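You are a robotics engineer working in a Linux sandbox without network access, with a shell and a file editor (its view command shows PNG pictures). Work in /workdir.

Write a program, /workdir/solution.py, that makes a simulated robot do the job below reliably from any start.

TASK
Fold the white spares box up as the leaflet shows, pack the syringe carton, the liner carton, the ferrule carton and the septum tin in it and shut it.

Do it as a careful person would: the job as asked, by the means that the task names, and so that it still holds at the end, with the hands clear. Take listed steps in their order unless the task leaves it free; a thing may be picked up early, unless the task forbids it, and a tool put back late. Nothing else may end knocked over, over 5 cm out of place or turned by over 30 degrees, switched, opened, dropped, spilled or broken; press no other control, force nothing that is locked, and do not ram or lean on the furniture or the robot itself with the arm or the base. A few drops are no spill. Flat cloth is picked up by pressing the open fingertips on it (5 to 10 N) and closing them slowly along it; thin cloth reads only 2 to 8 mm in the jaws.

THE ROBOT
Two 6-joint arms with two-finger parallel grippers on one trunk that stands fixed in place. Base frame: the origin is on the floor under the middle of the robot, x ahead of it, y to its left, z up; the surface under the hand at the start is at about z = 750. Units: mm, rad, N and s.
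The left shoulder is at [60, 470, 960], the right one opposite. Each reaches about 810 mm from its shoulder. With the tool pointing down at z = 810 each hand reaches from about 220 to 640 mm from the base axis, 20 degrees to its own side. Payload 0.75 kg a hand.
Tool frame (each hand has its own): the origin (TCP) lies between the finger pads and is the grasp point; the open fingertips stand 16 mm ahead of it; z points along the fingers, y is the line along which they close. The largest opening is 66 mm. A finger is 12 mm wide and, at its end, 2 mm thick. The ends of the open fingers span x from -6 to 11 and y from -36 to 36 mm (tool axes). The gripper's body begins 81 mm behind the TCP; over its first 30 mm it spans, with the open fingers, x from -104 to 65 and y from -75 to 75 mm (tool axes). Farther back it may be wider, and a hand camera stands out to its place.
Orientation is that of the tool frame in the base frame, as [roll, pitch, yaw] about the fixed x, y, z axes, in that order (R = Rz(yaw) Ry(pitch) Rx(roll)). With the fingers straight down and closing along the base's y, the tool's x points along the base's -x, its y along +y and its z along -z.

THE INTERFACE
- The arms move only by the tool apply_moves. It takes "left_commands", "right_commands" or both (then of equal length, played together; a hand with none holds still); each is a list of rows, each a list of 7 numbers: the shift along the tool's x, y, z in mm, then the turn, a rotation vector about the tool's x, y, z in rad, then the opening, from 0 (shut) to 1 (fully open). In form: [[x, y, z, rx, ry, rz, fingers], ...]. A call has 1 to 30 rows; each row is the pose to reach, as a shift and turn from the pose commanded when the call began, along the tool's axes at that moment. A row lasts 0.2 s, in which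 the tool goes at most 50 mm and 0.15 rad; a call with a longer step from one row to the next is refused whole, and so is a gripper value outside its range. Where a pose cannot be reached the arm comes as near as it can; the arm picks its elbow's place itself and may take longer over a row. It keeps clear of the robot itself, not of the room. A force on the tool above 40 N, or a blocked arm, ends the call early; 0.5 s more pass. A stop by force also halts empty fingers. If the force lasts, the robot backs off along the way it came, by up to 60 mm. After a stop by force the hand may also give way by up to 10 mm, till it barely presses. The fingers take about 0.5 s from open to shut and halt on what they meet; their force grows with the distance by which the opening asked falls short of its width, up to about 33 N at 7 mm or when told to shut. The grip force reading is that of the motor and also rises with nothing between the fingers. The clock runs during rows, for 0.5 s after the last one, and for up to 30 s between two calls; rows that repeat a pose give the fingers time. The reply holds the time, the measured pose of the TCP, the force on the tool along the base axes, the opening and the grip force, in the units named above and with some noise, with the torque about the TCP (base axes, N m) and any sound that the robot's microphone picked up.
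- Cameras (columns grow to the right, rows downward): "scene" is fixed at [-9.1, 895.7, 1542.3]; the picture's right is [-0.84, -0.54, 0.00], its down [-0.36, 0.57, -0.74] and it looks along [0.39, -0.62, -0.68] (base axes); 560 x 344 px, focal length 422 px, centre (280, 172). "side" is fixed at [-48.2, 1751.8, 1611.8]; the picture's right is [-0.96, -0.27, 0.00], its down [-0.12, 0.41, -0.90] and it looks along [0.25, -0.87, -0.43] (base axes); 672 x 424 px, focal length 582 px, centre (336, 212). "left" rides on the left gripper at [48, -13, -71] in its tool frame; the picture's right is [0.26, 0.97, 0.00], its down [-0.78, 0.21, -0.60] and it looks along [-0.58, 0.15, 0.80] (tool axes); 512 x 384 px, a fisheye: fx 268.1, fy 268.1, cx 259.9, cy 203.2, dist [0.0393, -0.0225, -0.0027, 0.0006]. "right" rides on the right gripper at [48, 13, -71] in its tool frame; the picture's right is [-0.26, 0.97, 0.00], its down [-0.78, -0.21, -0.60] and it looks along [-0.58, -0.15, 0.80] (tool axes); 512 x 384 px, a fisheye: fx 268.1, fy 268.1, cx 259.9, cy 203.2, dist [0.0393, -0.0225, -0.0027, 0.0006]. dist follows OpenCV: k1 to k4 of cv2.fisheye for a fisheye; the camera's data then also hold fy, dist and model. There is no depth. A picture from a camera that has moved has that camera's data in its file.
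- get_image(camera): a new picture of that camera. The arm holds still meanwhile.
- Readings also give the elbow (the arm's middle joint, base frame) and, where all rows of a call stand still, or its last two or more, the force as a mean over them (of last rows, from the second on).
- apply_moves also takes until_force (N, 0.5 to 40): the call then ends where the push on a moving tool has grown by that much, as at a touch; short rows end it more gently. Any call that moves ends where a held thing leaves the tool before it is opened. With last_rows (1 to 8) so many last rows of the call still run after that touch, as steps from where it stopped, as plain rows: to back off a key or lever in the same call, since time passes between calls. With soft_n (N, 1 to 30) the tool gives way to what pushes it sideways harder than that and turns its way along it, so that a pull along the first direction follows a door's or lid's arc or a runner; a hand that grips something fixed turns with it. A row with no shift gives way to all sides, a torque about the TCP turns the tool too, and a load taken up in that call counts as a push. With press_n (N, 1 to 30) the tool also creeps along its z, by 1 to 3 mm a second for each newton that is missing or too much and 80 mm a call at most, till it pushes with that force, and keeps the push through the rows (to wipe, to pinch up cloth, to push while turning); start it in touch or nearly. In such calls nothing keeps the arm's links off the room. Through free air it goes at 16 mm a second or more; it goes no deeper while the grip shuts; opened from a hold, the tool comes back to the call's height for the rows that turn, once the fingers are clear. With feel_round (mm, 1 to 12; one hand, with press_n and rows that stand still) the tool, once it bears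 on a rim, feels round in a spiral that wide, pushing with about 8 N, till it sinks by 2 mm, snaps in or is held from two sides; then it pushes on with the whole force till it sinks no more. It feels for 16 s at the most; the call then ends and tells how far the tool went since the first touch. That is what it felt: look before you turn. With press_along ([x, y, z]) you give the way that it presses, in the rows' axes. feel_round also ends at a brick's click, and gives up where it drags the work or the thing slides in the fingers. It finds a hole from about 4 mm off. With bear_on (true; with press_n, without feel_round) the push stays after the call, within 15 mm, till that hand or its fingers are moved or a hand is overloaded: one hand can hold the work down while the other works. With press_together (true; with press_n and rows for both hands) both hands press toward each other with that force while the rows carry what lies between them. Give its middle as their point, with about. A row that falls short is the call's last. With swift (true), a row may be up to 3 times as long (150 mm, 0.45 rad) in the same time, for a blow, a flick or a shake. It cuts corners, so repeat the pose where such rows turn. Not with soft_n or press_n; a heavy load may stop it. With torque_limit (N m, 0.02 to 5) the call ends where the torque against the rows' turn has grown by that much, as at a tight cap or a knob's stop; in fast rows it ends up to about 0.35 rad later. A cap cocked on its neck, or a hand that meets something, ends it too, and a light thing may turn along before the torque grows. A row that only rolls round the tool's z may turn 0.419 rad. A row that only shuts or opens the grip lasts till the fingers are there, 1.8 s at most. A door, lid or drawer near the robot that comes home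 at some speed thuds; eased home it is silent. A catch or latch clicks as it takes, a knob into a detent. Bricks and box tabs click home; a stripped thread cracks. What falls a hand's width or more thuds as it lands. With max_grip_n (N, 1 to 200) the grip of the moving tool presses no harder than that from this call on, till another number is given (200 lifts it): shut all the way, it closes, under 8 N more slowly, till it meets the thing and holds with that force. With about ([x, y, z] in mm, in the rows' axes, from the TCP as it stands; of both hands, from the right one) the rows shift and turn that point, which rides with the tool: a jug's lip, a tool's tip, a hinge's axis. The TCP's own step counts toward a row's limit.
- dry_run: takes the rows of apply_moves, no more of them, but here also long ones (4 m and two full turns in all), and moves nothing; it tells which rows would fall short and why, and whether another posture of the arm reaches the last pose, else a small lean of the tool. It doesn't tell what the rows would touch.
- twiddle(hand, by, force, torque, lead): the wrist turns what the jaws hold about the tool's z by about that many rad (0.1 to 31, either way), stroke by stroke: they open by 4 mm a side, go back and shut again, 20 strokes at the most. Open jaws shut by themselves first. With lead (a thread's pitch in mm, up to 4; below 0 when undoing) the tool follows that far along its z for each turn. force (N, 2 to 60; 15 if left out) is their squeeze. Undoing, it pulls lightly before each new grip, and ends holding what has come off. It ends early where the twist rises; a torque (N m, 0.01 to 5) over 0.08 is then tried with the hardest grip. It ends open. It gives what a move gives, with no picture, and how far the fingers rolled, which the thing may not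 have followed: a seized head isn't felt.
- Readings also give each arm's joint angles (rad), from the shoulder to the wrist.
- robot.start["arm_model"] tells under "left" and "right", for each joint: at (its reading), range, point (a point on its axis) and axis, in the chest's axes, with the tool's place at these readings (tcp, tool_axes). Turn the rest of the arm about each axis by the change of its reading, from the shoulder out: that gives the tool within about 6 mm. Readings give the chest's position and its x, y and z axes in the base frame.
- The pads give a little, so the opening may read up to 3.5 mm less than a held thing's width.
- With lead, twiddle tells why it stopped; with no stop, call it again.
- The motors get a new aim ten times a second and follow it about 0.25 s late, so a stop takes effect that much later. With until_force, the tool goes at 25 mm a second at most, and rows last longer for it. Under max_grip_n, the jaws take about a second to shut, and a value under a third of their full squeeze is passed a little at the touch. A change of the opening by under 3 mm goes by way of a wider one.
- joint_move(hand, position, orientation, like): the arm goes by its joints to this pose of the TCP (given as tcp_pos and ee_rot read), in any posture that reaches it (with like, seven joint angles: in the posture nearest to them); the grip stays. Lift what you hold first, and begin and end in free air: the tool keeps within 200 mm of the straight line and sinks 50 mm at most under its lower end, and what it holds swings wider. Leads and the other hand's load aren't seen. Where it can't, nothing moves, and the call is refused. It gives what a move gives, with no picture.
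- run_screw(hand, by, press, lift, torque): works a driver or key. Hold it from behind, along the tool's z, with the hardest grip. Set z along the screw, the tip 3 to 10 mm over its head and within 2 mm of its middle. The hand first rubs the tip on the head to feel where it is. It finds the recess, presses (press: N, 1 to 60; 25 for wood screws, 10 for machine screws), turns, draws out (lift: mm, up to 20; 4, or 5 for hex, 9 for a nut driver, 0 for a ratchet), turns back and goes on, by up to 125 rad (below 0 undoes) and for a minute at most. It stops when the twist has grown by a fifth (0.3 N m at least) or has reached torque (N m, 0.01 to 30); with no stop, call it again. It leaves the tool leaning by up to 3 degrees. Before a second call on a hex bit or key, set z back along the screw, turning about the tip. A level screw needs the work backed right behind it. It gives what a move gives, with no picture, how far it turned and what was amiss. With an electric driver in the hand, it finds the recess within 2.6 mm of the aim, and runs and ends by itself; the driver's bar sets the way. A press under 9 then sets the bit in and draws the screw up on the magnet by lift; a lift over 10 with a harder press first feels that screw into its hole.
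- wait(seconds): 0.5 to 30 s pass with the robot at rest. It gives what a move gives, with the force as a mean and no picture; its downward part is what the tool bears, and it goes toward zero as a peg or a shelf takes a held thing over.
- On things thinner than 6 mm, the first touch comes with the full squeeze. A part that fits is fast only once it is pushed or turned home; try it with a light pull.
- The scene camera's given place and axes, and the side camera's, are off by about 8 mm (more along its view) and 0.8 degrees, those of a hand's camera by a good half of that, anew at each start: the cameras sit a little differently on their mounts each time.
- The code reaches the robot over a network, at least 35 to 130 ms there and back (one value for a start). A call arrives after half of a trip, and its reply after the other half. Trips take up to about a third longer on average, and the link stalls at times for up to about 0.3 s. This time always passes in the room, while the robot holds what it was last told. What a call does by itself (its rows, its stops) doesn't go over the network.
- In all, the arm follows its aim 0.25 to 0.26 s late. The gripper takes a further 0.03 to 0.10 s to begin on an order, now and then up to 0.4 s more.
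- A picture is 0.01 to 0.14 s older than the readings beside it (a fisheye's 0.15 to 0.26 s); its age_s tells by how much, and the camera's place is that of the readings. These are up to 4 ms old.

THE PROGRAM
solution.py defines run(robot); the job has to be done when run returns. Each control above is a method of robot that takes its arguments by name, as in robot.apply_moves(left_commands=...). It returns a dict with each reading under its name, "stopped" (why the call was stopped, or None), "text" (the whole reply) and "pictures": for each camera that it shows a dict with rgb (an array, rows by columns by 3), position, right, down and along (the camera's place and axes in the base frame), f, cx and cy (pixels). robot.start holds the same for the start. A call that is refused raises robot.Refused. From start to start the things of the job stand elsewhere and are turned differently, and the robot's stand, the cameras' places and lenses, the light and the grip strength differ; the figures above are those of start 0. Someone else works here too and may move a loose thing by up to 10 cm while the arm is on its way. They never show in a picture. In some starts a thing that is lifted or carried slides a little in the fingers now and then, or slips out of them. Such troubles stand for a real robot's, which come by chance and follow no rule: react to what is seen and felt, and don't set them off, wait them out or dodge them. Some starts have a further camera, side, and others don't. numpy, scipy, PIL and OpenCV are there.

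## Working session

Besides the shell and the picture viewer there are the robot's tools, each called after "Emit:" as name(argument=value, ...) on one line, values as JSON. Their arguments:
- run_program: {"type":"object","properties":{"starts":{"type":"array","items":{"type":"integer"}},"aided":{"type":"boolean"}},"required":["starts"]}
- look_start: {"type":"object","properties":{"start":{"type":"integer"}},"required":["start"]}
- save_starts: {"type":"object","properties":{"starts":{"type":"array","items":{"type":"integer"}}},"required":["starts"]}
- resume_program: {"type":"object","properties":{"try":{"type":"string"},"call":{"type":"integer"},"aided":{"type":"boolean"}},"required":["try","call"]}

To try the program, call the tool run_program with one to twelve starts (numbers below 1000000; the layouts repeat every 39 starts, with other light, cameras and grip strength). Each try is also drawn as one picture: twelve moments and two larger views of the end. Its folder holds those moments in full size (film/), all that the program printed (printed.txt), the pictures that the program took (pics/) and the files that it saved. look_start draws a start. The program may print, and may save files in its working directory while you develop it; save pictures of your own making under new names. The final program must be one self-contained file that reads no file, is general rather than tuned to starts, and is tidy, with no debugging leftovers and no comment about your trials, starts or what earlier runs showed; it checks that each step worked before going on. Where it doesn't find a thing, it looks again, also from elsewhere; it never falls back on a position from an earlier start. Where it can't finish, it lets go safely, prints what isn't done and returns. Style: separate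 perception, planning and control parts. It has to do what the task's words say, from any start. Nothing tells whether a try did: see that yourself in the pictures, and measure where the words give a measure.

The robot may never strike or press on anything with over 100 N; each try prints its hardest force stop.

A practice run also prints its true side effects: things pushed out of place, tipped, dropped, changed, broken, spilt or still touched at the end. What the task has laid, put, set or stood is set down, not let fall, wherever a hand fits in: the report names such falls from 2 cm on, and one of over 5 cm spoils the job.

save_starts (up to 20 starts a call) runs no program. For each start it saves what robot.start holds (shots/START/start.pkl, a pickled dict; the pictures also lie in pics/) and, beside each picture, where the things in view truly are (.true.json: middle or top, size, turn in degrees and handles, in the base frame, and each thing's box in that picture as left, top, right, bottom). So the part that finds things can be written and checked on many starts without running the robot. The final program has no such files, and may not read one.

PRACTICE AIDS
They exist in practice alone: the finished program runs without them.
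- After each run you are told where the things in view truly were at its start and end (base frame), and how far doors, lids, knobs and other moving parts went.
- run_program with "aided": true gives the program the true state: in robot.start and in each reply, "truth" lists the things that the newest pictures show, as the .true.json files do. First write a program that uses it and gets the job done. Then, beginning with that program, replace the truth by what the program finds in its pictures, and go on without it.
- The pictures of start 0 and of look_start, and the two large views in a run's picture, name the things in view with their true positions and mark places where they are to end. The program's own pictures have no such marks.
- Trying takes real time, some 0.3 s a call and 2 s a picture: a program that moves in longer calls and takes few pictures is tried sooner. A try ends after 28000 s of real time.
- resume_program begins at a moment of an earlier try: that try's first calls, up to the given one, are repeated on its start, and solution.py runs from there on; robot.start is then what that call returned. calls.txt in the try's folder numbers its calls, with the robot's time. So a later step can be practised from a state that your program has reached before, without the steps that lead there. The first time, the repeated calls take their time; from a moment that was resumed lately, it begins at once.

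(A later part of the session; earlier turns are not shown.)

```bash
cd /workdir; cat src/z_dev.py exp/lib.py; cat mk mock.py dev.py lay.py
```

```text
import pickle, time, sys
np.set_printoptions(suppress=True, linewidth=200)
class Logged:
    def __init__(s, robot):
        s._r = robot; s.start = robot.start; s.Refused = robot.Refused; s.log = [('start', {}, robot.start)]; s.truth = {}; s.n = 0
        s.take(robot.start)
    def take(s, r):
        for t in r.get('truth') or []:
            s.truth[t['name'].replace('white spares box', 'box').replace('box ', '')] = (s.n, t)
    def __getattr__(s, k):
        f = getattr(s._r, k)
        def g(**a):
            r = f(**a); s.n += 1; s.log.append((k, a, r)); s.take(r); return r
        return g
    def save(s): pickle.dump(s.log, open('log.pkl', 'wb'))
SHORT = {'left side': 'side_l', 'right side': 'side_r', 'front wall': 'front', 'wall top': 'top', 'inner wall': 'inner', 'back wall': 'back', 'lid': 'lid', 'lid flap': 'flap',
         'left lid wing': 'wing_l', 'right lid wing': 'wing_r', 'left front ear': 'ear_lf', 'left back ear': 'ear_lb', 'right front ear': 'ear_rf', 'right back ear': 'ear_rb'}
def tr_str(L):
    b = L.truth.get('box'); s = f"{b[1]['centre']} y{b[1]['yaw']:.0f} t{b[1]['tilt']}".replace('.0', '') if b and b[0] == L.n else '-'
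    return s + ' ' + ' '.join(f"{SHORT[k]}={t['now']:.0f}" for k, (n, t) in L.truth.items() if k in SHORT and n == L.n and abs(t['now']) > 0.4)
def grip(point, z, y, local=(2.6, 0, TIP)):
    z = unit(z); y = unit(np.asarray(y, float) - z * (z @ y)); R = np.c_[np.cross(y, z), y, z]
    return pose(R, np.asarray(point, float) - R @ local)
def say(R, arm, tag=''):
    B = R.tracker.floor(); T = inv(B) @ arm.pose; A = inv(B) @ arm.aim.T
    tips = [apply(T, (2.6, s * arm.width / 2, TIP)).round(1) for s in (-1, 1)]
    print(R.robot.n, tag, *tips, 'err', (apply(T, (0, 0, TIP)) - apply(A, (0, 0, TIP))).round(1), np.degrees(to_six(T @ inv(A))[3:]).round(1), 'w', arm.width, 'g', arm.squeeze, 'F', np.round(R.reply[arm.side + '_wrist_force']), '|', tr_str(R.robot), *[l for l in R.reply['text'].split('\n') if 'sound' in l or 'hear' in l])
def calibrate(R):
    tr, L = R.tracker, R.left; st = R.robot.start
    v = View(st['pictures']['left']); print('fingers', tr.see_fingers(v, 'left', L.width), tr.see_fingers(View(st['pictures']['right']), 'right', R.right.width))
    R.jump(L, grip((370, 300, 1000), (-.3, 0, -1), Y))
    R.move(L, [L.aim], rest=1)
    v = R.picture('left'); print(tr.find_blank(v, 'left', L.q)); tr.box_may_move(6, 1); print(tr.see_box(v, 'left', L.q)); tr.box_may_move(20, 3)
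    for p, z, y in (((0, 60, 130), (-.4, 0, -1), Y), ((-20, 0, 90), (0, -.3, -1), (-1, 0.5, 0)), ((20, 0, 90), (0, .4, -1), X), ((0, -30, 90), (0, 0, -1), (.5, 1, 0))):
        R.travel(L, [Step(tr.floor() @ grip(p, z, y))], rest=2); print(round(tr.see_box(R.picture('left'), 'left', L.q), 2), ((L.q-L.q_aim)*1000).round(0), L.way)
    print(tr.belief['box'].round(3))
def run(robot):
    L = Logged(robot); R = Robot(L)
    try: experiment(R)
    except Trouble as e: print('TROUBLE', e)
    finally: L.save()
import os
START = int(os.getcwd().split('start')[-1].split('_')[0]) if 'start' in os.getcwd() else 0
V = START // 39
LONG = {v: k for k, v in SHORT.items()}
def true_angle(R, h):
    t = R.robot.truth.get(LONG[h]); return t[1]['now'] if t else 0.0
def hinge_frame(name, along=0.0):
    """x outward, z up, origin on the crease at the card's top face."""
    p = PANELS[name]
    return pose(np.c_[p.outward, np.cross(Z, p.outward), Z], p.hinge + Z * CARD / 2 + along * np.cross(Z, p.outward))
def save_state(R, tag, **extra):
    d = dict(x=R.tracker.belief.x, P=R.tracker.belief.P, start={k: v for k, v in R.robot.start.items() if k != 'pictures'}, truth=R.robot.truth, n=R.robot.n, extra=extra,
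             arms={s: dict(command=a.command, aim=(a.aim.T, a.aim.opening, a.aim.push), q_aim=a.q_aim, way=a.way, learnt=a.learnt) for s, a in R.arms.items()})
    pickle.dump(d, open(f'state_{tag}.pkl', 'wb')); print('STATE', tag, 'call', R.robot.n)
def load_state(L, path):
    d = pickle.load(open(path, 'rb')); now = L.start; L.start = {**d['start'], **now}; R = Robot(L)
    R.tracker.belief.x, R.tracker.belief.P = d['x'], d['P']; L.truth = {**d['truth'], **L.truth}; L.n = d['n']
    for s, a in R.arms.items():
        a.__dict__.update(d['arms'][s]); a.aim = Step(*a.aim)
    R.extra = d['extra']; return R
def run(robot):
    sys.stdout = open('more.txt', 'w', buffering=1)
    L = Logged(robot); R = load_state(L, RESUME) if RESUME else Robot(L)
    try: experiment(R)
    except Trouble as e: flush('TROUBLE', e)
    finally: L.save()
RESUME = None

def ang(R, name): return true_angle(R, name) + (true_angle(R, 'inner') if name == 'top' else true_angle(R, 'top') if name == 'inner' else 0)
def dlook(R, T, mm=8):
    tr, L = R.tracker, R.left
    R.swing(L, Step(T, 66), max_grip_n=200); tr.box_may_move(mm, 2)
    v = R.picture('left')
    for h in HINGES: tr.expect(h, true_angle(R, h), 1.5)
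    return tr.see_box(v, 'left', L.q)
def dcrease(R, name, flip=None):
    if flip: return Crease(R.tracker.floor(), name, flip)
    return max((Crease(R.tracker.floor(), name, f) for f in (1, -1)), key=lambda c: R.left.ease([c.step((0, 0, 30), t) for t in (0, 15, 30, 45)]))
OUT = []
def note(R, C, name, tag, full=True):
    L = R.left; T = inv(C.frame) @ L.pose; a, b = (apply(T, (2.6, k * C.flip * L.width / 2, TIP)) for k in (-1, 1))
    OUT.append(f"{tag}[{ang(R, name):.0f}d w{L.width:.1f} g{L.squeeze:.0f} " + (f"i{a[0]:.0f},{a[2]:.1f} o{b[0]:.0f},{b[2]:.1f} " if full else f"i{a[0]:.0f} ") + f"F{R.reply['left_wrist_force'][2]:.0f}]")
def flush(*a): print(*a, *OUT); OUT.clear()
def tilt_of(R, C):
    T = inv(C.frame) @ R.left.pose; return np.degrees(np.arctan2(T[0, 2], -T[2, 2]))
def mom(R, C): return (inv(C.frame)[:3, :3] @ R.reply['left_wrist_torque'])[1]
def fz(R): return R.reply['left_wrist_force'][2]
def tlook(R, T, opening=66):
    """A look with the truth as a prior."""
    tr, L = R.tracker, R.left
    R.swing(L, Step(T, opening), max_grip_n=200); v = R.picture('left'); b = R.robot.truth['box'][1]
    tr.place_box(*b['centre'][:2], b['yaw'], 4, 1.2)
    for h in HINGES: tr.expect(h, true_angle(R, h), 1.5)
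    s = tr.see_box(v, 'left', L.q); OUT.append(f"see{s:.2f}"); return s
def drag(R, x, y, yaw, at=(0, 0), N=16):
    L = R.left; A = R.tracker.floor(); B = flat_pose(x, y, A[2, 3], yaw); g = grip((*at, CARD), -Z, Y)
    R.swing(L, Step(pose(None, 80 * Z) @ A @ g, 66)); R.travel(L, [Step(pose(None, 7 * Z) @ A @ g)])
    R.move(L, [Step(A @ g, 66, N)], speed=25, rest=1); OUT.append(f"F{fz(R):.0f}")
    R.move(L, [Step(B @ g, 66, N)], speed=50, turn=15, rest=1); OUT.append(f"F{fz(R):.0f}")
    R.move(L, [Step(pose(None, 80 * Z) @ B @ g)]); flush('drag', x, y, yaw, tr_str(R.robot))
def fork(R, name, C, a0, upto=90):
    L = R.left; n = C.length
    E = C.on_flap(a0, n, CARD / 2); zt = 3.0; h = E[2] - zt; w = min(E[0] + 12, 66)
    R.travel(L, [C.step((E[0] + 5, 0, zt + 20), 0, w, OUTER), C.step((E[0] + 5, 0, zt + 5), 0, w, OUTER)], speed=100)
    R.move(L, [C.step((E[0] + 5, 0, zt), 0, w, OUTER)], speed=30)
    def at(a, opening=0):
        E = C.on_flap(a, n, CARD / 2); w = h / np.tan(np.radians(a)) + CARD / sin(a)
        return Step(C.tool(E - h * Z, 0, min(w, E[0]), OUTER), opening)
    R.move(L, [at(a0)], rest=2); note(R, C, name, 'met')
    for part in ((a0 + 4, a0 + 8, 32), (40, 50), (62, 76, 90)):
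        R.move(L, [at(a) for a in part], speed=40); note(R, C, name, 'f', False)
    return n - h
def fold(R, name, C, r, top, hold=12, N=4):
    L = R.left
    R.move(L, [Step(C.tool(C.on_flap(a, r), a - 90), 0, N) for a in np.linspace(90, top, 7)[1:]], turn=25, rest=1); note(R, C, name, f'{top}'); OUT.append(tr_str(R.robot)[:22])
    R.robot.wait(seconds=hold); note(R, C, name, 'held', False); back = 0.6 * top
    R.move(L, [Step(C.tool(C.on_flap(a, r), a - 90), 0) for a in np.linspace(top, back, 7)[1:]], turn=25)
    R.move(L, [Step(L.aim.T, 20)], rest=2); R.move(L, [Step(pose(None, 50 * Z) @ L.aim.T, 20)]); note(R, C, name, 'rest', False)
def press(R, step, want=20, N=10):
    L = R.left; R.move(L, [step(N)], speed=25, rest=1)
    for _ in range(4):
        if fz(R) > want - 2: break
        N += min(want - fz(R), 8); R.move(L, [step(N)], speed=25, rest=1)
    return N
def balance(R, C, E, w, want, level=0.1, t=-4.0, dt=0.5):
    L = R.left
    R.travel(L, [C.step(E + 22 * Z, t, w, OUTER), C.step(E + 7 * Z, t, w, OUTER)], speed=100)
    N = press(R, lambda N: C.step(E, t, w, OUTER, N), want); s = f"N{N:.0f} F{fz(R):.0f} m"
    for _ in range(10):
        if mom(R, C) > level: break
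        t += dt; R.move(L, [C.step(E, t, w, OUTER, N)])
    OUT.append(s + f"{mom(R, C):.1f} t{t}"); return N, t
def recover(R, e):
    L = R.left; OUT.append('TR ' + str(e)[:70]); R.move(L, [Step(L.pose, min(66, L.width + 12))], max_grip_n=200, rest=1); R.move(L, [Step(pose(None, 60 * Z) @ L.pose, 66)])
def best_flip(R, name):
    return max((1, -1), key=lambda f: R.left.ease([Crease(R.tracker.floor(), name, f).step(Crease.on_flap(a, 40), a - 90) for a in range(90, 151, 10)]))
def ear_tool(R, name, a, r, z, flip, lean=0):
    ps = panel_poses(R.tracker.floor(), {**R.tracker.angles(), name: a}); p = PANELS[name]; s = np.sign(p.hinge[0]); T = ps[name]
    return tool_pose(apply(T, (s * (91.5 + z), p.hinge[1] + p.outward[1] * r, CARD / 2)), T[:3, :3] @ (-s * X), T[:3, 2], flip=flip)
def fold_ear(R, name, top=148, r=36, z=30, hold=15):
    L = R.left; a0 = true_angle(R, name)
    flip = max((1, -1), key=lambda f: L.ease([Step(ear_tool(R, name, a, r, z, f)) for a in np.linspace(a0, top, 8)]))
    tlook(R, pose(None, 70 * Z) @ ear_tool(R, name, a0, r, z, flip), 40); at = lambda a, z=z: ear_tool(R, name, a, r, z, flip)
    R.travel(L, [Step(at(a0, z + 35), 24), Step(at(a0), 24)], speed=80); R.move(L, [Step(at(a0), 0)], rest=2); OUT.append(f"w{L.width}")
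    for part in np.array_split(np.linspace(a0, top, 13)[1:], 3):
        R.move(L, [Step(at(a), 0) for a in part]); OUT.append(f"{part[-1]:.0f}:{true_angle(R, name):.0f}")
    R.robot.wait(seconds=hold)
    R.move(L, [Step(at(a), 0) for a in np.linspace(top, 0.6 * top, 6)[1:]]); R.move(L, [Step(at(0.6 * top), 20)], rest=2); R.move(L, [Step(at(0.6 * top, z + 60), 20)])
    flush(name, flip, '->', true_angle(R, name), tr_str(R.robot)[:20])
def fstr(R):
    b = R.robot.truth['box'][1]; a = lambda h: true_angle(R, h)
    return f"[f{a('front'):.0f} t{a('top'):.0f}+{a('inner'):.0f} e{a('ear_lf'):.0f},{a('ear_rf'):.0f} s{a('side_l'):.0f},{a('side_r'):.0f} y{b['centre'][1]:.0f} z{b['centre'][2] - 751:.0f} w{R.left.width:.0f} g{R.left.squeeze:.0f} F{fz(R):.0f}]" + ''.join(l for l in R.reply['text'].split('\n') if 'sound' in l or 'hear' in l or 'click' in l)
def wall2(f, t, r, outside=0.0, top=8):
    return Crease.on_flap(f, 53.2) + Crease.on_flap(f + top, 6.8) + Crease.on_flap(f + t, r, outside)
def sounds(R): return ' '.join(l for l in R.reply['text'].split('\n') if any(w in l.lower() for w in ('sound', 'hear', 'click', 'microph')))
def clamp2(R, flip, N=20, force=9, roll=46, hold=10, want=18, d=4, along=0):
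    L = R.left; tr = R.tracker; C = Crease(tr.floor(), 'front', flip, along); f0 = true_angle(R, 'front'); a = ang(R, 'inner')
    roll = min(roll, 94 - f0); xk = 60 * cos(f0) + 1.5; P = vec(-d, 0, CARD / 2); w = min(66, xk + d + 8)
    xe = 60 * cos(f0) + 50 * cos(f0 + a); top = 60 * sin(f0) + 50 * sin(f0 + a); x1 = max(xe + 8, xk + 8) - 66
    R.swing(L, C.step((min(x1, xe - 10), 0, top + 15), 0, 66, INNER))
    R.travel(L, [C.step((min(x1, xe - 10), 0, top - 15), 0, 66, INNER), C.step((-d, 0, 25), 1, 66, INNER), C.step(P + 7 * Z, 1, w, INNER)], speed=80); OUT.append(fstr(R))
    N = press(R, lambda N: C.step(P, 1, w, INNER, N), want, N); note(R, C, 'front', f'N{N:.0f}')
    R.move(L, [Step(C.tool(P, 1, xk + d, INNER), 0, N)], rest=4, max_grip_n=force); OUT.append(fstr(R))
    w = L.width + 1
    for part in np.array_split(np.linspace(1, roll, 7)[1:], 2):
        R.move(L, [Step(C.tool(P, r, w - r / 15, INNER), 0, N * (1 - r / 120)) for r in part], turn=25, speed=30, rest=1); OUT.append(f"{part[-1]:.0f}" + fstr(R))
    R.robot.wait(seconds=hold); OUT.append(fstr(R))
    R.move(L, [Step(C.tool(P, r, w, INNER), 0, N * 0.5) for r in (roll * 0.6, roll * 0.3)], turn=30); OUT.append(fstr(R))
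    R.move(L, [Step(C.tool(P + 4 * Z, roll * 0.3, 66, INNER), 66)], speed=30, rest=1, max_grip_n=200)
    R.move(L, [C.step(P + vec(-14, 0, 30), 10, 66, INNER), C.step(P + vec(-14, 0, 110), 5, 66, INNER)]); OUT.append(fstr(R))
def rsay(R, arm, B):
    T = inv(B) @ arm.pose; p = apply(T, (2.6, 0, TIP))
    return f"{arm.side[0]}({p[0]:.0f},{p[1]:.1f},{p[2]:.1f} F{np.round(R.reply[arm.side + '_wrist_force']).astype(int).tolist()})"
def flip_for(arm, make):
    return max((1, -1), key=lambda f: arm.ease(make(f)))
def rlook(R, arm, T, opening=66, truth=False):
    tr = R.tracker; R.swing(arm, Step(T, opening), max_grip_n=200); v = R.picture(arm.side)
    for h in HINGES: tr.expect(h, true_angle(R, h), 1.5)
    s = tr.see_box(v, arm.side, arm.q); OUT.append(f"see{s:.2f}"); return s
def FW(p):
    """crease coordinates of the front wall (x out, X along, z) to floor coordinates"""
    return vec(p[1], -81.5 - p[0], p[2] + CARD / 2)
def notch(R, XR=-55, XL=30, tau=-48, lean=0, zo=46, push=14):
    tr, L, Rt = R.tracker, R.left, R.right; B = tr.floor(); f0 = true_angle(R, 'front')
    pin = lambda z, N=0: Step(B @ tool_pose((XL, 10, CARD + z), (0, -.25, -1), Y, 20, flip=1), 20, N)
    R.swing(L, pin(90)); R.travel(L, [pin(7)], speed=100); R.move(L, [pin(0, 12)], speed=25, rest=1); OUT.append(rsay(R, L, B))
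    a = vec(0, -sin(tau), -cos(tau)); c = vec(0, -cos(tau), sin(tau)); a = a * cos(lean) + X * sin(lean)
    def rt(p, w, N=0, ex=0): return Step(B @ tool_pose(FW(p + XR * Y), a, c, w, OUTER, flip=-1), w - ex, N)
    on = lambda f, out=2.5: Crease.on_flap(f, zo, out)
    T = rt(on(90), 20).T; OUT.append(f"x{(inv(B) @ T)[:3, 0].round(1)} ease {Rt.ease([rt(on(f0), 66), rt(on(90), 20)]):.2f}")
    back = vec(-sin(tau), 0, cos(tau))
    R.swing(Rt, rt(on(f0, 5) + 50 * back, 66)); R.travel(Rt, [rt(on(f0, 5), 66)], speed=60); OUT.append(fstr(R) + rsay(R, Rt, B))
    for part in ((f0, (f0 + 90) / 2), (80, 93)):
        R.move(Rt, [rt(on(f), 66) for f in part], speed=40, rest=1); OUT.append(f"{part[-1]}" + fstr(R) + rsay(R, Rt, B))
    on = lambda f, out=2.5, r=42: Crease.on_flap(f, r, out)
    for w in (45, 30, 19):
        R.move(Rt, [rt(on(94, r=41 + (w - 19) / 8), w)], speed=30, rest=1); OUT.append(f"w{w}" + fstr(R) + f"{Rt.width} g{Rt.squeeze}")
    R.move(Rt, [rt(on(95), 18, push, 1)], speed=30, rest=2); OUT.append(f"N" + fstr(R) + f"{Rt.width} g{Rt.squeeze}" + rsay(R, Rt, B))
    flush(); return B, rt, on
def v_close(R, B, XL=48, z=14):
    L = R.left; lean = (-.4, 0, -1)
    v = lambda y, z, w, N=0: Step(B @ tool_pose((XL, y, z), lean, Y, flip=1), w, N)
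    vi = lambda x, z, w, N=0: Step(B @ tool_pose(FW(vec(x, XL, z)), lean, -Y, w, INNER, flip=-1), w, N)
    R.move(L, [Step(pose(None, 75 * Z) @ L.aim.T, 20)]); OUT.append(fstr(R))
< truncated lines 208-326 >
...5, 8)), ((83, 16), (88, 25), (90, 38)), ((90, 50), (90, 60)), ((90, 70),), ((90, 78),), ((90, 85),)):
        R.move(L, [go(*p) for p in part], speed=60, rest=1); OUT.append(f"{part[-1]}" + lstr(R))
    R.move(L, [go(90, 90, 5)], speed=25, rest=3); OUT.append('N5' + lstr(R))
    R.move(L, [go(90, 90, 12)], speed=25, rest=3); OUT.append('N12' + lstr(R)); R._took(R.robot.wait(seconds=5))
    for l in (86, 78, 60):
        R.move(L, [go(90, l)], speed=30, rest=2); OUT.append(f'{l}' + lstr(R))
    R.move(L, [Step(pose(None, 100 * Z) @ L.aim.T, w)], rest=2); OUT.append(lstr(R)); flush('shut')
def lstr(R):
    def a(h):
        t = R.robot.truth.get(LONG[h]); return f"{t[1]['now']:.0f}" + ('' if t[0] == R.robot.n else '?') if t else '-'
    b = R.robot.truth['box'][1]
    return f"[b{a('back')} l{a('lid')} f{a('flap')} w{a('wing_l')},{a('wing_r')} e{a('ear_lb')},{a('ear_rb')} s{a('side_l')},{a('side_r')} {b['centre'][0]:.0f},{b['centre'][1]:.0f},{b['centre'][2] - 751:.0f},y{b['yaw']:.0f} F{fz(R):.0f}]" + sounds(R)
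def backstop(R, B, z=42, tilt=45):
    Rt = R.right; a = vec(0, sin(tilt), -cos(tilt)); flip = flip_for(Rt, lambda f: [Step(B @ tool_pose((0, -85, z), a, X, flip=f))])
    at = lambda y, z: Step(B @ tool_pose((0, y, z), a, X, flip=flip), 66)
    R.swing(Rt, at(-110, z + 60)); R.travel(Rt, [at(-100, z)], speed=80); R.travel(Rt, [at(-83 - 4.8 * cos(tilt), z)], speed=40); return at
def shut2(R, B, X0=0):
    L = R.left; b0 = true_angle(R, 'back')
    def at(p, t, finger, N=0, flip=1): return Step(B @ tool_pose(vec(X0, *p), (0, -sin(t), -cos(t)), (0, -cos(t), sin(t)), 66, finger, flip), 66, N)
    def on_lid(e, u): return vec(81.5 + (53.5 + u) * cos(e) + 4 * sin(e), (53.5 + u) * sin(e) - 4 * cos(e))
    flip = flip_for(L, lambda f: [at(on_lid(b0, 140), 55, OUTER, flip=f), at((83, 35), 58, INNER, flip=f), at((83, 35), 18, INNER, flip=f)]); go = lambda *a: at(*a, flip=flip)
    OUT.append(f"flip {flip} ease {L.ease([go(on_lid(b0 - 8, 160), 55, OUTER), go((83, 35), 58, INNER)]):.2f}")
    R.swing(L, go(on_lid(b0, 175) + (10, 60), 55, OUTER)); R.travel(L, [go(on_lid(b0 - 5, 175), 55, OUTER), go(on_lid(b0 - 5, 135), 55, OUTER)], speed=80); OUT.append(lstr(R))
    for part in (((50, 125), (60, 110)), ((72, 90), (85, 65))):
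        R.move(L, [go(on_lid(*p), 58, OUTER) for p in part], speed=60, rest=1); OUT.append(f"{part[-1]}" + lstr(R))
    for y, t in ((100, 58), (86, 58), (85, 48), (85, 38), (85, 31), (85, 25), (84, 20), (82, 17)):
        R.move(L, [go((y, 35), t, INNER)], speed=40, turn=15, rest=1); OUT.append(f"\n{y},{t}" + lstr(R))
    R.move(L, [go((81, 35), 15, INNER, 6)], speed=25, rest=2); OUT.append('N6' + lstr(R)); R._took(R.robot.wait(seconds=10))
    for y, t in ((83, 25), (83, 35), (90, 35), (105, 35)):
        R.move(L, [go((y, 35), t, INNER)], speed=40, turn=15, rest=2); OUT.append(f"\n{y},{t}" + lstr(R))
    R.move(L, [Step(pose(None, 100 * Z) @ L.aim.T)], rest=2); OUT.append(lstr(R)); flush('shut')
def lift_back(R, C, r):
    L = R.left; B = R.tracker.floor(); P = lambda b, l, f: panel_poses(B, {'back': b, 'lid': l, 'flap': f})['flap']
    hold = inv(P(0, 0, 90)) @ L.aim.T; at = lambda *a, w=0: Step(P(*a) @ hold, w)
    def path(*keys): return [at(*(np.array(a) + t * (np.array(b) - a))) for a, b in zip(keys, keys[1:]) for t in np.linspace(0, 1, 6)[1:]]
    keys = ((0, 0, 90), (5, 18, 67), (45, 30, 20), (88, 35, 0))
    for k in range(3): R.move(L, path(*keys[k:k + 2]), speed=80, turn=20, rest=1); OUT.append(f"{keys[k + 1]}" + lstr(R))
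    R._took(R.robot.wait(seconds=4)); R.move(L, path(keys[-1], (44, 16, 20)), speed=80, turn=25, rest=1); OUT.append(lstr(R))
    R.move(L, [Step(L.aim.T, 30)], rest=2); R.move(L, [Step(L.aim.T @ pose(None, -60 * Z), 30)], rest=2); OUT.append(lstr(R)); flush('back')
def wing_at(R, name, a, flip, lean, r=38, Yg=256):
    T = panel_poses(R.tracker.floor(), {**R.tracker.angles(), name: a})[name]; s = np.sign(PANELS[name].hinge[0])
    return tool_pose(apply(T, (s * (87.5 + r), Yg, CARD / 2)), T[:3, :3] @ vec(-s * sin(lean), -cos(lean), 0), T[:3, 2], flip=flip)
def roll_wing(R, name, lean, top=162):
    L = R.left; a0 = true_angle(R, name); tlook(R, R.tracker.floor() @ grip((0, 230, 260), (0, -.4, -1), Y))
    flip = flip_for(L, lambda f: [Step(wing_at(R, name, a, f, lean)) for a in np.linspace(a0, top, 9)]); at = lambda a, back=0: wing_at(R, name, a, flip, lean) @ pose(None, -back * Z)
    OUT.append(f"flip {flip} ease {L.ease([Step(at(a)) for a in np.linspace(a0, top, 9)]):.2f}")
    tlook(R, at(a0, 90), 40); R.travel(L, [Step(at(a0, 30), 30), Step(at(a0), 30)], speed=80); R.move(L, [Step(at(a0), 0)], rest=2); OUT.append(f"w{L.width}"); a = a0
    for b in (70, 120, 140, 152, top):
        R.move(L, [Step(at(x), 0) for x in np.linspace(a, b, 7)[1:]], rest=1); a = b; OUT.append(f"\n{b} w{L.width}" + lstr(R))
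    R._took(R.robot.wait(seconds=5))
    R.move(L, [Step(at(a), 0) for a in np.linspace(top, 92, 8)[1:]]); R.move(L, [Step(at(92), 22)], rest=2); R.move(L, [Step(at(92, 70), 22)], rest=1); OUT.append(lstr(R)); flush(name, lean)
def roll_wing(R, name, top=160):
    L = R.left; a0 = true_angle(R, name); tlook(R, R.tracker.floor() @ grip((0, 230, 260), (0, -.4, -1), Y))
    opts = [(min(L.ease([Step(wing_at(R, name, a, f, lean)) for a in np.linspace(a0, top, 9)]), .25) - abs(lean - 20) / 300, f, lean) for f in (1, -1) for lean in (0, 10, 20, 30)]
    _, flip, lean = max(opts); at = lambda a, back=0: wing_at(R, name, a, flip, lean) @ pose(None, -back * Z)
    OUT.append(f"flip {flip} lean {lean} {np.round(opts, 2)[:, 0]}")
    tlook(R, at(a0, 70), 40); R.travel(L, [Step(at(a0, 30), 30), Step(at(a0), 30)], speed=80); R.move(L, [Step(at(a0), 0)], rest=2); OUT.append(f"w{L.width}"); a = a0
    for b in (140, top):
        R.move(L, [Step(at(x), 0) for x in np.linspace(a, b, 12)[1:]], rest=1); a = b; OUT.append(f"{b} w{L.width}" + lstr(R))
    R._took(R.robot.wait(seconds=5))
    R.move(L, [Step(at(a), 0) for a in np.linspace(top, 92, 8)[1:]]); R.move(L, [Step(at(92), 22)], rest=2); R.move(L, [Step(at(92, 70), 22)], rest=1); OUT.append(lstr(R)); flush(name, lean)
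def air_flap(R, top=100):
    L = R.left; tr = R.tracker; tlook(R, tr.floor() @ grip((0, 260, 260), (0, -.5, -1), Y)); B = tr.floor(); A = tr.angles(); b0, l0, f0 = A['back'], A['lid'], A['flap']
    def tool(b, l, f, flip, back=0):
        T = panel_poses(B, {'back': b, 'lid': l, 'flap': f})['flap']; return tool_pose(apply(T, (0, 288 + 31 + back, CARD / 2)), -T[:3, 1], T[:3, 2], flip=flip)
    keys = lambda f: (b0 - 15 * np.clip((f - f0) / top, 0, 1), l0, f)
    flip = flip_for(L, lambda k: [Step(tool(*keys(f), k)) for f in np.linspace(f0, top, 8)]); at = lambda f, back=0: tool(*keys(f), flip, back)
    R.swing(L, Step(at(f0, 60), 30)); R.travel(L, [Step(at(f0), 30)], speed=80); R.move(L, [Step(at(f0), 0)], rest=2); OUT.append(f"flip {flip} w{L.width}")
    R.move(L, [Step(at(f), 0) for f in np.linspace(f0, top, 10)[1:]], rest=1); OUT.append(lstr(R)); R._took(R.robot.wait(seconds=3))
    R.move(L, [Step(tool(b0, l0, f, flip) if f < 60 else at(f), 0) for f in np.linspace(top, 55, 4)[1:]]); R.move(L, [Step(L.aim.T, 30)], rest=2); R.move(L, [Step(L.aim.T @ pose(None, -60 * Z), 30)], rest=1); OUT.append(lstr(R)); flush('flap')
def shut3(R, B, X0=0):
    L, Rt = R.left, R.right; b0 = true_angle(R, 'back') + .75 * true_angle(R, 'lid'); f0 = true_angle(R, 'flap')
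    def at(p, t, finger, N=0, flip=1): return Step(B @ tool_pose(vec(X0, *p), (0, -sin(t), -cos(t)), (0, -cos(t), sin(t)), 66, finger, flip), 66, N)
    def on_lid(e, u): return vec(81.5 + (53.5 + u) * cos(e) + 4 * sin(e), (53.5 + u) * sin(e) - 4 * cos(e))
    flip = flip_for(L, lambda f: [at(on_lid(b0, 140), 55, OUTER, flip=f), at((83, 35), 58, INNER, flip=f), at((83, 35), 18, INNER, flip=f)]); go = lambda *a: at(*a, flip=flip)
    R.swing(L, go(on_lid(b0, 175) + (40, 60), 55, OUTER)); R.travel(L, [go(on_lid(b0 - 10, 175), 55, OUTER), go(on_lid(b0 - 8, 135), 55, OUTER)], speed=80); OUT.append(lstr(R))
    R.move(L, [go(on_lid(*p), 58, OUTER) for p in ((60, 110), (72, 90), (85, 65))], speed=60, rest=1); OUT.append(lstr(R))
    for y, t in ((100, 58), (86, 58), (85, 48), (85, 39)):
        R.move(L, [go((y, 35), t, INNER)], speed=40, turn=15, rest=1); OUT.append(f"\n{y},{t}" + lstr(R))
    rflip = 1 if (inv(B) @ Rt.aim.T)[0, 1] > 0 else -1; tau = 50
    def rt(p, N=0, tau=tau): return Step(B @ tool_pose(vec(0, *p), (0, sin(tau), -cos(tau)), X, flip=rflip), 66, N)
    def on_flap(l, f, out=0, r=30):
        T = panel_poses(pose(), {'back': 90, 'lid': l, 'flap': f})['flap']; n = -T[:3, 2]
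        return (apply(T, (0, 288 + r, 0)) + n * (out + 4.8 * abs(n @ vec(0, cos(tau), sin(tau)))))[1:]
    R.move(Rt, [rt((-125, 55)), rt((-130, 100))], speed=80, rest=1); OUT.append('\noff' + lstr(R)); l0 = true_angle(R, 'lid')
    R.travel(Rt, [rt(on_flap(l0, f0, 8))], speed=60); OUT.append(lstr(R))
    for p in (on_flap(l0, 70), (-75, 86), (-62, 82)):
        R.move(Rt, [rt(p)], speed=25, rest=1); OUT.append(f"\n{np.round(p)}" + lstr(R))
    for p, t in (((-61, 72), 33), ((-62, 63), 27)):
        R.move_both({Rt: [rt(p)], L: [go((84, 35), t, INNER)]}, speed=15, turn=10, rest=1); OUT.append(f"\n{p} {t}" + lstr(R))
    R.move(Rt, [rt((-85, 68)), rt((-100, 100))], speed=40, rest=1); OUT.append('off' + lstr(R))
    for y, t in ((84, 20), (83, 17)):
        R.move(L, [go((y, 35), t, INNER)], speed=40, turn=15, rest=1); OUT.append(f"\n{y},{t}" + lstr(R))
    R.move(Rt, [rt((-62, 80))], speed=60); R.move(Rt, [rt((-62, 57), 8)], speed=25, rest=2); OUT.append('\npress' + lstr(R))
    R.move(L, [go((83, 35), 25, INNER), go((100, 40), 35, INNER), go((110, 140), 35, INNER)], speed=50, turn=20, rest=1); OUT.append('L off' + lstr(R))
    R.move(Rt, [rt((-62, 66)), rt((-100, 120))], speed=40, rest=1); OUT.append('\nR off' + lstr(R)); R._took(R.robot.wait(seconds=25)); R.move(Rt, [Rt.aim]); OUT.append(lstr(R)); flush('shut')
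#!/bin/bash
cd /workdir; cat src/[a-y]_*.py src/z_dev.py exp/lib.py exp/$1.py > solution.py; python3 -m py_compile solution.py && echo ok
"""Kinematic smoke test: python3 mock.py START"""
import sys, os, pickle, copy, json, glob
import numpy as np
sys.path.insert(0, '/workdir'); from lay import things
S = int(sys.argv[1]); os.makedirs(f'/tmp/mock_start{S}', exist_ok=True); os.chdir(f'/tmp/mock_start{S}')
g = {'__name__': 'sol'}; exec(compile(open('/workdir/solution.py').read(), 'solution.py', 'exec'), g)
Rotation = g['Rotation']; st = pickle.load(open(f'/workdir/shots/{S % 39}/start.pkl', 'rb')); TH = things(S % 39)
class Mock:
    class Refused(Exception): pass
    def __init__(s):
        s.start = st; s.ch = {h: g['Chain'](st, h) for h in ('left', 'right')}
        s.q = {h: np.array(st[h + '_joint angles'])[g['Chain'].USED] for h in s.ch}; s.w = {h: 66. for h in s.ch}; s.t = 0; s.n = 0
        st['truth'] = list(TH.values())
    def reply(s):
        s.n += 1; r = {'stopped': None, 'text': '', 'clock': s.t, 'truth': list(TH.values()), 'pictures': st['pictures']}
        for h in s.ch:
            T = s.ch[h].forward(s.q[h])
            r.update({h + '_tcp_pos': T[:3, 3].tolist(), h + '_ee_rot': Rotation.from_matrix(T[:3, :3]).as_euler('xyz').tolist(), h + '_joint angles': np.insert(s.q[h], 2, 0).tolist(),
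                      h + '_grip_width': max(s.w[h], 2.0), h + '_gripper_force': 10. * (s.w[h] < 2), h + '_wrist_force': [0, 0, 0], h + '_wrist_torque': [0, 0, 0]})
        return r
    def apply_moves(s, **a):
        for h in s.ch:
            rows = a.get(h + '_commands'); T0 = s.ch[h].forward(s.q[h]); assert rows is None or 1 <= len(rows) <= 30
            for r in rows or []:
                q = s.ch[h].inverse(T0 @ g['from_six'](np.array(r[:6])), s.q[h]); assert q is not None
                if np.abs(q - s.q[h]).max() > 0.6: print('MOCK big joint step', h, (q - s.q[h]).round(2), q.round(2), file=sys.stderr)
                s.q[h] = q; s.w[h] = r[6] * 66
        s.t += 0.5 + 0.2 * max(len(a.get(h + '_commands') or []) for h in s.ch); return s.reply()
    def joint_move(s, hand, position, orientation, like):
        s.q[hand] = s.ch[hand].inverse(g['pose'](Rotation.from_euler('xyz', orientation).as_matrix(), position), np.array(like)[g['Chain'].USED]); s.t += 3; return s.reply()
    def get_image(s, camera): return {'pictures': st['pictures'], 'truth': list(TH.values())}
    def wait(s, seconds): return s.reply()
    def dry_run(s, **a): return s.reply()
b = TH['white spares box']; T = g['Tracker']
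T.see_box = lambda *a, **k: 0.9; T.see_fingers = lambda *a: True
T.find_blank = lambda self, *a: self.place_box(*b['centre'][:2], b['yaw'], 1, 1) or 3.0
m = Mock()
if g.get('RESUME'):
    d = pickle.load(open(g['RESUME'], 'rb')); m.q = {h: a['q_aim'].copy() for h, a in d['arms'].items()}
    for h, a in d['arms'].items(): m.q[h] = m.ch[h].inverse(a['command'], m.q[h])
    TH = {k: v[1] for k, v in d['truth'].items()}; m.start = m.reply()
g['run'](m); sys.stdout = sys.__stdout__
print('mock end', round(m.t), 's', m.n, 'calls'); os.system('grep -h TROUBLE more.txt 2>/dev/null; grep -h "cannot reach" more.txt | cut -c1-150')
import sys,pickle,json,glob,time
for f in ('a_geom','b_kin','c_model','d_see'): exec(open(f'/workdir/src/{f}.py').read())
from PIL import Image
np.set_printoptions(suppress=True,linewidth=200)
def draw(tr,v,k=2,gain=True):
    im=cv2.resize(v.rgb,None,fx=k,fy=k,interpolation=cv2.INTER_CUBIC)
    P=lambda p:((np.asarray(p)+.5)*k-.5).round().astype(np.int32)
    ks,line,n,off,w,miss=tr.used
    for l,nn,o,ww in zip(line,n,off,w):
        cv2.polylines(im,[P(l[2:-2])],False,(0,200,0) if ww>.5 else (255,0,0))
        if ww<=.5:cv2.line(im,tuple(P(l[4])),tuple(P(l[4]+o*nn)),(255,0,0))
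    for l in miss:cv2.polylines(im,[P(l[2:-2])],False,(0,0,255))
    return im
def sheet(ims,n,path='v/a.png'):
    h=max(i.shape[0] for i in ims);w=max(i.shape[1] for i in ims)
    W=np.zeros((h*(-(-len(ims)//n)),w*n,3),np.uint8)
    for k,i in enumerate(ims):W[k//n*h:k//n*h+i.shape[0],k%n*w:k%n*w+i.shape[1]]=i
    Image.fromarray(W).save(path)
def joints(r,h):return np.array(r[h+'_joint angles'])[Chain.USED]
import json,glob,numpy as np
def things(s):
    d={}
    for f in glob.glob(f'/workdir/shots/{s}/pics/*.true.json'):
        j=json.load(open(f))
        for t in (j if isinstance(j,list) else j['things']): d[t['name']]=t
    return d
if __name__=='__main__':
  for s in range(39):
    d=things(s)
    b=d.get('white spares box');t=d.get('grey picking tray') or {'centre':[0,0],'yaw':0}
    its=[d[k]['centre'][:2] if k in d else None for k in ('syringe carton','liner carton','ferrule carton','septum tin')]
    print(s,[int(v) for v in b['centre'][:2]],int(b['yaw']),'tray',[int(v) for v in t['centre'][:2]],int(t['yaw']),'dL',int(np.hypot(b['centre'][0]-60,b['centre'][1]-470)),'dR',int(np.hypot(b['centre'][0]-60,b['centre'][1]+470)),'itemsL',max([int(np.hypot(p[0]-60,p[1]-470)) for p in its if p]),'R',max([int(np.hypot(p[0]-60,p[1]+470)) for p in its if p]))
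```

```bash
cd /workdir; sed -n 122,242p exp/lib.py
```

```text
    R.swing(L, vi(-36, 85, 50)); R.travel(L, [vi(-36, 62, 50)], speed=70); OUT.append(fstr(R))
    R.move(L, [vi(-35, 46, 50), vi(-31, 32, 48, 4)], speed=40); OUT.append(fstr(R) + rsay(R, L, B))
    R.move(L, [vi(-26, 18, 40, 9)], speed=30, rest=1); OUT.append(fstr(R) + rsay(R, L, B))
    R.move(L, [vi(-24, 16, 28, 8), vi(-17, 12, 19, 5)], speed=15, rest=1); OUT.append(fstr(R) + rsay(R, L, B))
    R.move(L, [v(-78.1, z, 7, 2)], speed=15, rest=3); OUT.append(fstr(R) + rsay(R, L, B)); flush()
    return v
def rcal(R):
    tr, Rt = R.tracker, R.right; B = tr.floor(); P = lambda p, z, y, f: B @ tool_pose(p, z, y, flip=f)
    R.jump(Rt, P((-30, -200, 170), (.2, .45, -.85), X, 1)); R.move(Rt, [Rt.aim], rest=1)
    for p, z, y in (((-30, -190, 150), (.2, .45, -.85), X), ((-80, -150, 110), (.1, .6, -.75), (1, .3, 0)), ((0, -150, 110), (.4, .6, -.7), (1, -.8, 0)), ((-55, -170, 75), (0, .74, -.67), (0, -.67, -.74))):
        rlook(R, Rt, P(p, z, y, 1 if y[0] else -1))
    flush('rcal')
def chain_point(f, t, i, r, outside=0.0):
    return Crease.on_flap(f, 53.2) + Crease.on_flap(f + t, 6.8) + Crease.on_flap(f + t + i, r, outside)
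def scoop(R, B, N=6, into=5, up=14, tau=-48, XR=-20, fwd=2):
    Rt = R.right; a = vec(0, -sin(tau), -cos(tau)); c = vec(0, -cos(tau), sin(tau))
    def rt(x, z, N=0, tau=tau): return Step(B @ tool_pose(FW(vec(x, XR, z)), (0, -sin(tau), -cos(tau)), (0, -cos(tau), sin(tau)), flip=-1), 0.5, N)
    z0 = -CARD / 2 + 2.4 * sin(-tau); E = 109.8 + 1.6
    R.travel(Rt, [rt(E + 12, 25), rt(E + 9, 8)], speed=80); R.move(Rt, [rt(E + 9, z0, N)], speed=25, rest=1); OUT.append(rsay(R, Rt, B))
    R.move(Rt, [rt(E - into, z0, N)], speed=25, rest=1); OUT.append(rsay(R, Rt, B))
    R.move(Rt, [rt(E - into - fwd, z0 + up)], speed=20, rest=1); OUT.append(rsay(R, Rt, B) + fstr(R)[:14]); flush(N, into)
    return rt
def drag(R, x, y, yaw, at=(0, 0), N=14):
    L = R.left; A = R.tracker.floor(); B = flat_pose(x, y, A[2, 3], yaw); g = grip((*at, CARD), -Z, Y)
    R.swing(L, Step(pose(None, 80 * Z) @ A @ g, 66)); R.travel(L, [Step(pose(None, 7 * Z) @ A @ g)])
    R.move(L, [Step(A @ g, 66, N)], speed=25, rest=1); OUT.append(f"F{fz(R):.0f}"); hold = inv(A) @ L.pose; aim = B
    for k in range(3):
        R.move(L, [Step(aim @ g, 66, N)], speed=50, turn=15, rest=1); now = L.pose @ inv(hold); OUT.append(f"F{fz(R):.0f} {now[:2, 3].round()} {yaw_of(now):.0f}")
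        d = B[:2, 3] - now[:2, 3]; e = wrap(yaw - yaw_of(now))
        if np.linalg.norm(d) < 4 and abs(e) < 1.5: break
        aim = flat_pose(*(aim[:2, 3] + d), A[2, 3], yaw_of(aim) + e)
    R.move(L, [Step(flat_pose(*now[:2, 3], A[2, 3], yaw_of(now)) @ g, 66, N / 2), Step(pose(None, 80 * Z) @ flat_pose(*now[:2, 3], A[2, 3], yaw_of(now)) @ g)]); flush('drag', x, y, yaw, tr_str(R.robot))
def best_flip(R, name, along=0):
    return max((1, -1), key=lambda f: R.left.ease([Crease(R.tracker.floor(), name, f, along).step((15 - t * .7, 0, t * .4), t) for t in range(-5, 51, 5)]))
def rpin(R, p=(0, -165, CARD), tilt=30, N=16, w=50):
    Rt = R.right; B = R.tracker.floor(); a = vec(0, sin(tilt), -cos(tilt))
    flip = flip_for(Rt, lambda f: [Step(B @ tool_pose(p, a, X, flip=f))])
    at = lambda z, N=0: Step(B @ tool_pose(vec(*p) + z * Z, a, X, flip=flip), w, N)
    R.swing(Rt, at(70)); R.travel(Rt, [at(9)], speed=80); R.move(Rt, [at(0, N)], speed=25, rest=1); flush('pin', flip, rsay(R, Rt, B)); return at
def edge_z(R, name):
    b = R.robot.truth['box'][1]; ps = panel_poses(pose(), {h: true_angle(R, h) for h in HINGES}); p = PANELS[name]
    return apply(ps[name], p.hinge + p.outward * p.length)[2] - CARD / 2
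def ridge_pin(R, N=14, XR=-55, tau=-48):
    Rt = R.right; B = R.tracker.floor(); a = vec(0, -sin(tau), -cos(tau)); c = vec(0, -cos(tau), sin(tau))
    def rt(x, z, N=0): return Step(B @ tool_pose(FW(vec(x, XR, z)), a, c, flip=-1), 0.5, N)
    R.swing(Rt, rt(20, 110)); R.jump(Rt, Rt.aim.T); R.travel(Rt, [rt(-15, 64)], speed=80); R.move(Rt, [rt(-15, 53, N)], speed=25, rest=1); flush('ridge', rsay(R, Rt, B)); return rt
def tips(R, C):
    L = R.left; T = inv(C.frame) @ L.pose; return [apply(T, (2.6, k * C.flip * L.width / 2, TIP)) for k in (-1, 1)]
def pinch(R, name, C, a0, want=22, roll=34, hold=3, ex=6.5):
    L = R.left; n = C.length * cos(a0); gap = 3.5; w = min(66, n + gap + 15); E = vec(n + gap, 0, -CARD / 2); t = -4.6
    R.travel(L, [C.step(E + 30 * Z, t, w, OUTER), C.step(E + 7 * Z, t, w, OUTER)], speed=100)
    N = press(R, lambda N: C.step(E, t, w, OUTER, N), want, 14); ms = []
    for _ in range(12):
        t += 0.45; R.move(L, [C.step(E, t, w, OUTER, N)]); ms.append(mom(R, C)); i, o = tips(R, C)
        if len(ms) > 1 and (ms[-1] > min(np.median(ms[:-1]) + 0.45, 0.5) or i[2] - o[2] < 2.1): break
    gap = o[0] - n; c = w - max(3.1, gap + ex); s = f"t{t:.1f} d{i[2] - o[2]:.1f} gap{gap:.1f} F{fz(R):.0f}"
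    E = E - X * (w - c) * 0.6
    R.move(L, [Step(C.tool(E, t, w - (w - c) * 0.6, OUTER), c, N)], rest=1); s += f" {ang(R, name):.0f}/{L.squeeze:.0f}"
    w = L.width + 1; P = apply(inv(C.frame) @ L.aim.T, (TIP_MIDDLE, -C.flip * w / 2, TIP)); d = w - n
    span = lambda r: d * cos(r) + np.sqrt(n * n - (d * sin(r))**2); at = lambda r, z=0: C.tool(P - X * r / 12 + z * Z, t + r, span(r), INNER)
    R.move(L, [Step(at(r), c, N) for r in (1, 2.5, 4.5, 7, 10, 14, *np.arange(roll, 16, -5)[::-1])], turn=28); i, o = tips(R, C)
    s += f" > {ang(R, name):.0f}/{L.squeeze:.0f} F{fz(R):.0f}"
    if L.squeeze > 1.5: R._took(R.robot.wait(seconds=hold)); s += f" H{ang(R, name):.0f}"
    R.move(L, [Step(at(roll, 3), c), Step(at(roll, 14), 66), C.step((n / 2, 0, 60), roll * .6, 66)], speed=100); OUT.append(f"[{s}]")
def pose_options(R, name, along, tilts, leans=(0,)):
    L = R.left; best = None
    for lean in leans:
        for f in (1, -1):
            C = Crease(R.tracker.floor(), name, f, along, lean); steps = [C.step((15 - t * .7, 0, 10 + t * .2), t) for t in tilts]
            e = L.ease(steps); q5 = min(abs(L.posture(s.T)[4]) for s in steps) if e > 0 else 0
            score = min(e, 0.35) + min(q5, 0.3) - abs(lean) / 400
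            if best is None or score > best[0]: best = (score, f, lean)
    return best[1:]
def crease_up(R, name, along):
    L = R.left; tr = R.tracker; flip, _ = pose_options(R, name, along, range(-5, 31, 5)); roll = 30 if name[-1] == 'r' else 36
    for k in range(7):
        tlook(R, Crease(tr.floor(), name, flip, along).tool((22, 0, 85), 0)); a0 = ang(R, name); OUT[-1] = f'R{a0:.0f}'
        if a0 > 20: break
        try: pinch(R, name, Crease(tr.floor(), name, flip, along), a0, roll=roll)
        except Trouble as e: recover(R, e); R.jump(L, L.aim.T)
    flush(name, flip); flip, lean = pose_options(R, name, along, range(0, 51, 5), (0, -10, 10, -18, 18))
    C = Crease(tr.floor(), name, flip, along, lean); R.swing(L, C.step((22, 0, 70), 0, 60)); r = fork(R, name, C, a0); flush(name, 'fork', flip, lean, round(r)); return C, r
def clamp(R, name, along, top=170, hold=4, N=16, tmax=37):
    L = R.left; tr = R.tracker; flip, _ = pose_options(R, name, along, range(0, 31, 5))
    tlook(R, Crease(tr.floor(), name, flip, along).tool((-8, 0, 95), 0)); a0 = ang(R, name); C = Crease(tr.floor(), name, flip, along); n = C.length
    xi = min(n + 2, 63 - n * cos(a0 - 3)); P = vec(-xi, 0, CARD / 2)
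    def at(a, N=N, z=0, w=None):
        t = np.interp(a, (a0, a0 + 10, 122), (3, 6, tmax))
        w = w or max(n * cos(a - t) + xi * cos(t), (CARD / 2 + xi * sin(a) + P[2] * cos(a)) / sin(a - t))
        return C.step(P + (2.4 * sin(t) + z) * Z, t, min(w, 66), INNER, N)
    R.travel(L, [at(a0, 0, n + 10, 66), at(a0, 0, 7, 66)], speed=80); N = press(R, lambda N: at(a0, N, 0, 66), 21, 16); note(R, C, name, f'xi{xi:.0f} N{N:.0f}')
    for part in np.array_split(np.linspace(a0, top, 13)[1:], 3):
        R.move(L, [at(a, N) for a in part], speed=25, turn=20, late=True); note(R, C, name, f'{part[-1]:.0f}N{N:.0f}'); OUT.append(f"x{R.reply['left_wrist_force'][0]:.0f}")
    R._took(R.robot.wait(seconds=hold))
    R.move(L, [at(top, 8)] + [at(a, 6) for a in np.linspace(top, 90, 7)[1:]] + [at(a0 + 10, 0, 8, 66), at(a0, 0, n + 15, 66)], speed=40, turn=25, late=True); flush(name, ang(R, name), tr_str(R.robot)[:22])
def wing_tool(R, B, name, b, l, flip, a, Yg=228, r=22, lean=45):
    T = panel_poses(B, {'back': b, 'lid': l, name: a})[name]; s = np.sign(PANELS[name].hinge[0])
    return tool_pose(apply(T, (s * (87.5 + r), Yg, CARD / 2)), T[:3, :3] @ vec(-s * cos(lean), -sin(lean), 0), T[:3, 2], flip=flip)
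def lstr(R):
    a = lambda h: true_angle(R, h); b = R.robot.truth['box'][1]
    return f"[b{a('back'):.0f} l{a('lid'):.0f} f{a('flap'):.0f} w{a('wing_l'):.0f},{a('wing_r'):.0f} e{a('ear_lb'):.0f},{a('ear_rb'):.0f} s{a('side_l'):.0f},{a('side_r'):.0f} {b['centre'][0]:.0f},{b['centre'][1]:.0f},{b['centre'][2] - 751:.0f} F{fz(R):.0f}]" + sounds(R)
def raise_back(R, name='wing_l'):
    L = R.left; tr = R.tracker; tlook(R, tr.floor() @ grip((-40, 200, 130), -Z, Y)); B = tr.floor(); a = ang(R, name)
    flip = flip_for(L, lambda f: [Step(wing_tool(R, B, name, b, 0, f, a)) for b in range(0, 91, 10)]); at = lambda b, l=0, back=0: wing_tool(R, B, name, b, l, flip, a) @ pose(None, -back * Z)
    OUT.append(f"flip {flip} ease {L.ease([Step(at(b)) for b in range(0, 91, 10)]):.2f}")
    R.swing(L, Step(at(0, 0, 70), 24)); R.travel(L, [Step(at(0), 24)], speed=80); R.move(L, [Step(at(0), 0)], rest=2); OUT.append(f"w{L.width}")
    for part in np.array_split(np.linspace(0, 91, 19)[1:], 2):
        R.move(L, [Step(at(b, b / 20), 0) for b in part], turn=20); OUT.append(f"{part[-1]:.0f}" + lstr(R))
    R._took(R.robot.wait(seconds=4))
    R.move(L, [Step(at(b, 0), 0) for b in np.linspace(91, 44, 7)[1:]], turn=25); R.move(L, [Step(at(44), 24)], rest=2); R.move(L, [Step(at(44, 0, 70), 24)]); OUT.append(lstr(R)); flush('back')
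def shut(R, X0=0, w=60):
    L = R.left; tr = R.tracker; B = tr.floor(); b0, l0 = true_angle(R, 'back'), true_angle(R, 'lid')
    def at(b, l, N=0, away=0, flip=1):
        T = panel_poses(B, {'back': b, 'lid': l})['lid']; t = np.interp(b + l, (40, 120), (-35, 0)); a = B[:3, :3] @ vec(0, sin(t), -cos(t)); c = B[:3, :3] @ vec(0, cos(t), sin(t))
        p = apply(T, (X0, 288, 0)) + 28 * a + 12 * c if b + l < 105 + t else apply(T, (X0, 260, 0)) + 4.8 * c * sin(b + l)
        return Step(tool_pose(p + away * c, a, B[:3, 0], flip=flip), w, N)
    flip = flip_for(L, lambda f: [at(b, l, flip=f) for b, l in ((b0, l0), (90, 20), (90, 90))]); go = lambda *a, **k: at(*a, flip=flip, **k)
    R.swing(L, Step(pose(None, 60 * Z) @ go(b0, l0, away=12).T, w)); R.travel(L, [go(b0, l0, away=12)], speed=80)
    for part in (((b0, l0), (52, 2), (65, 4), (75, 8)), ((83, 16), (88, 25), (90, 38)), ((90, 50), (90, 60)), ((90, 70),), ((90, 78),), ((90, 85),)):
        R.move(L, [go(*p) for p in part], speed=60, rest=1); OUT.append(f"{part[-1]}" + lstr(R))
    R.move(L, [go(90, 90, 5)], speed=25, rest=3); OUT.append('N5' + lstr(R))
```

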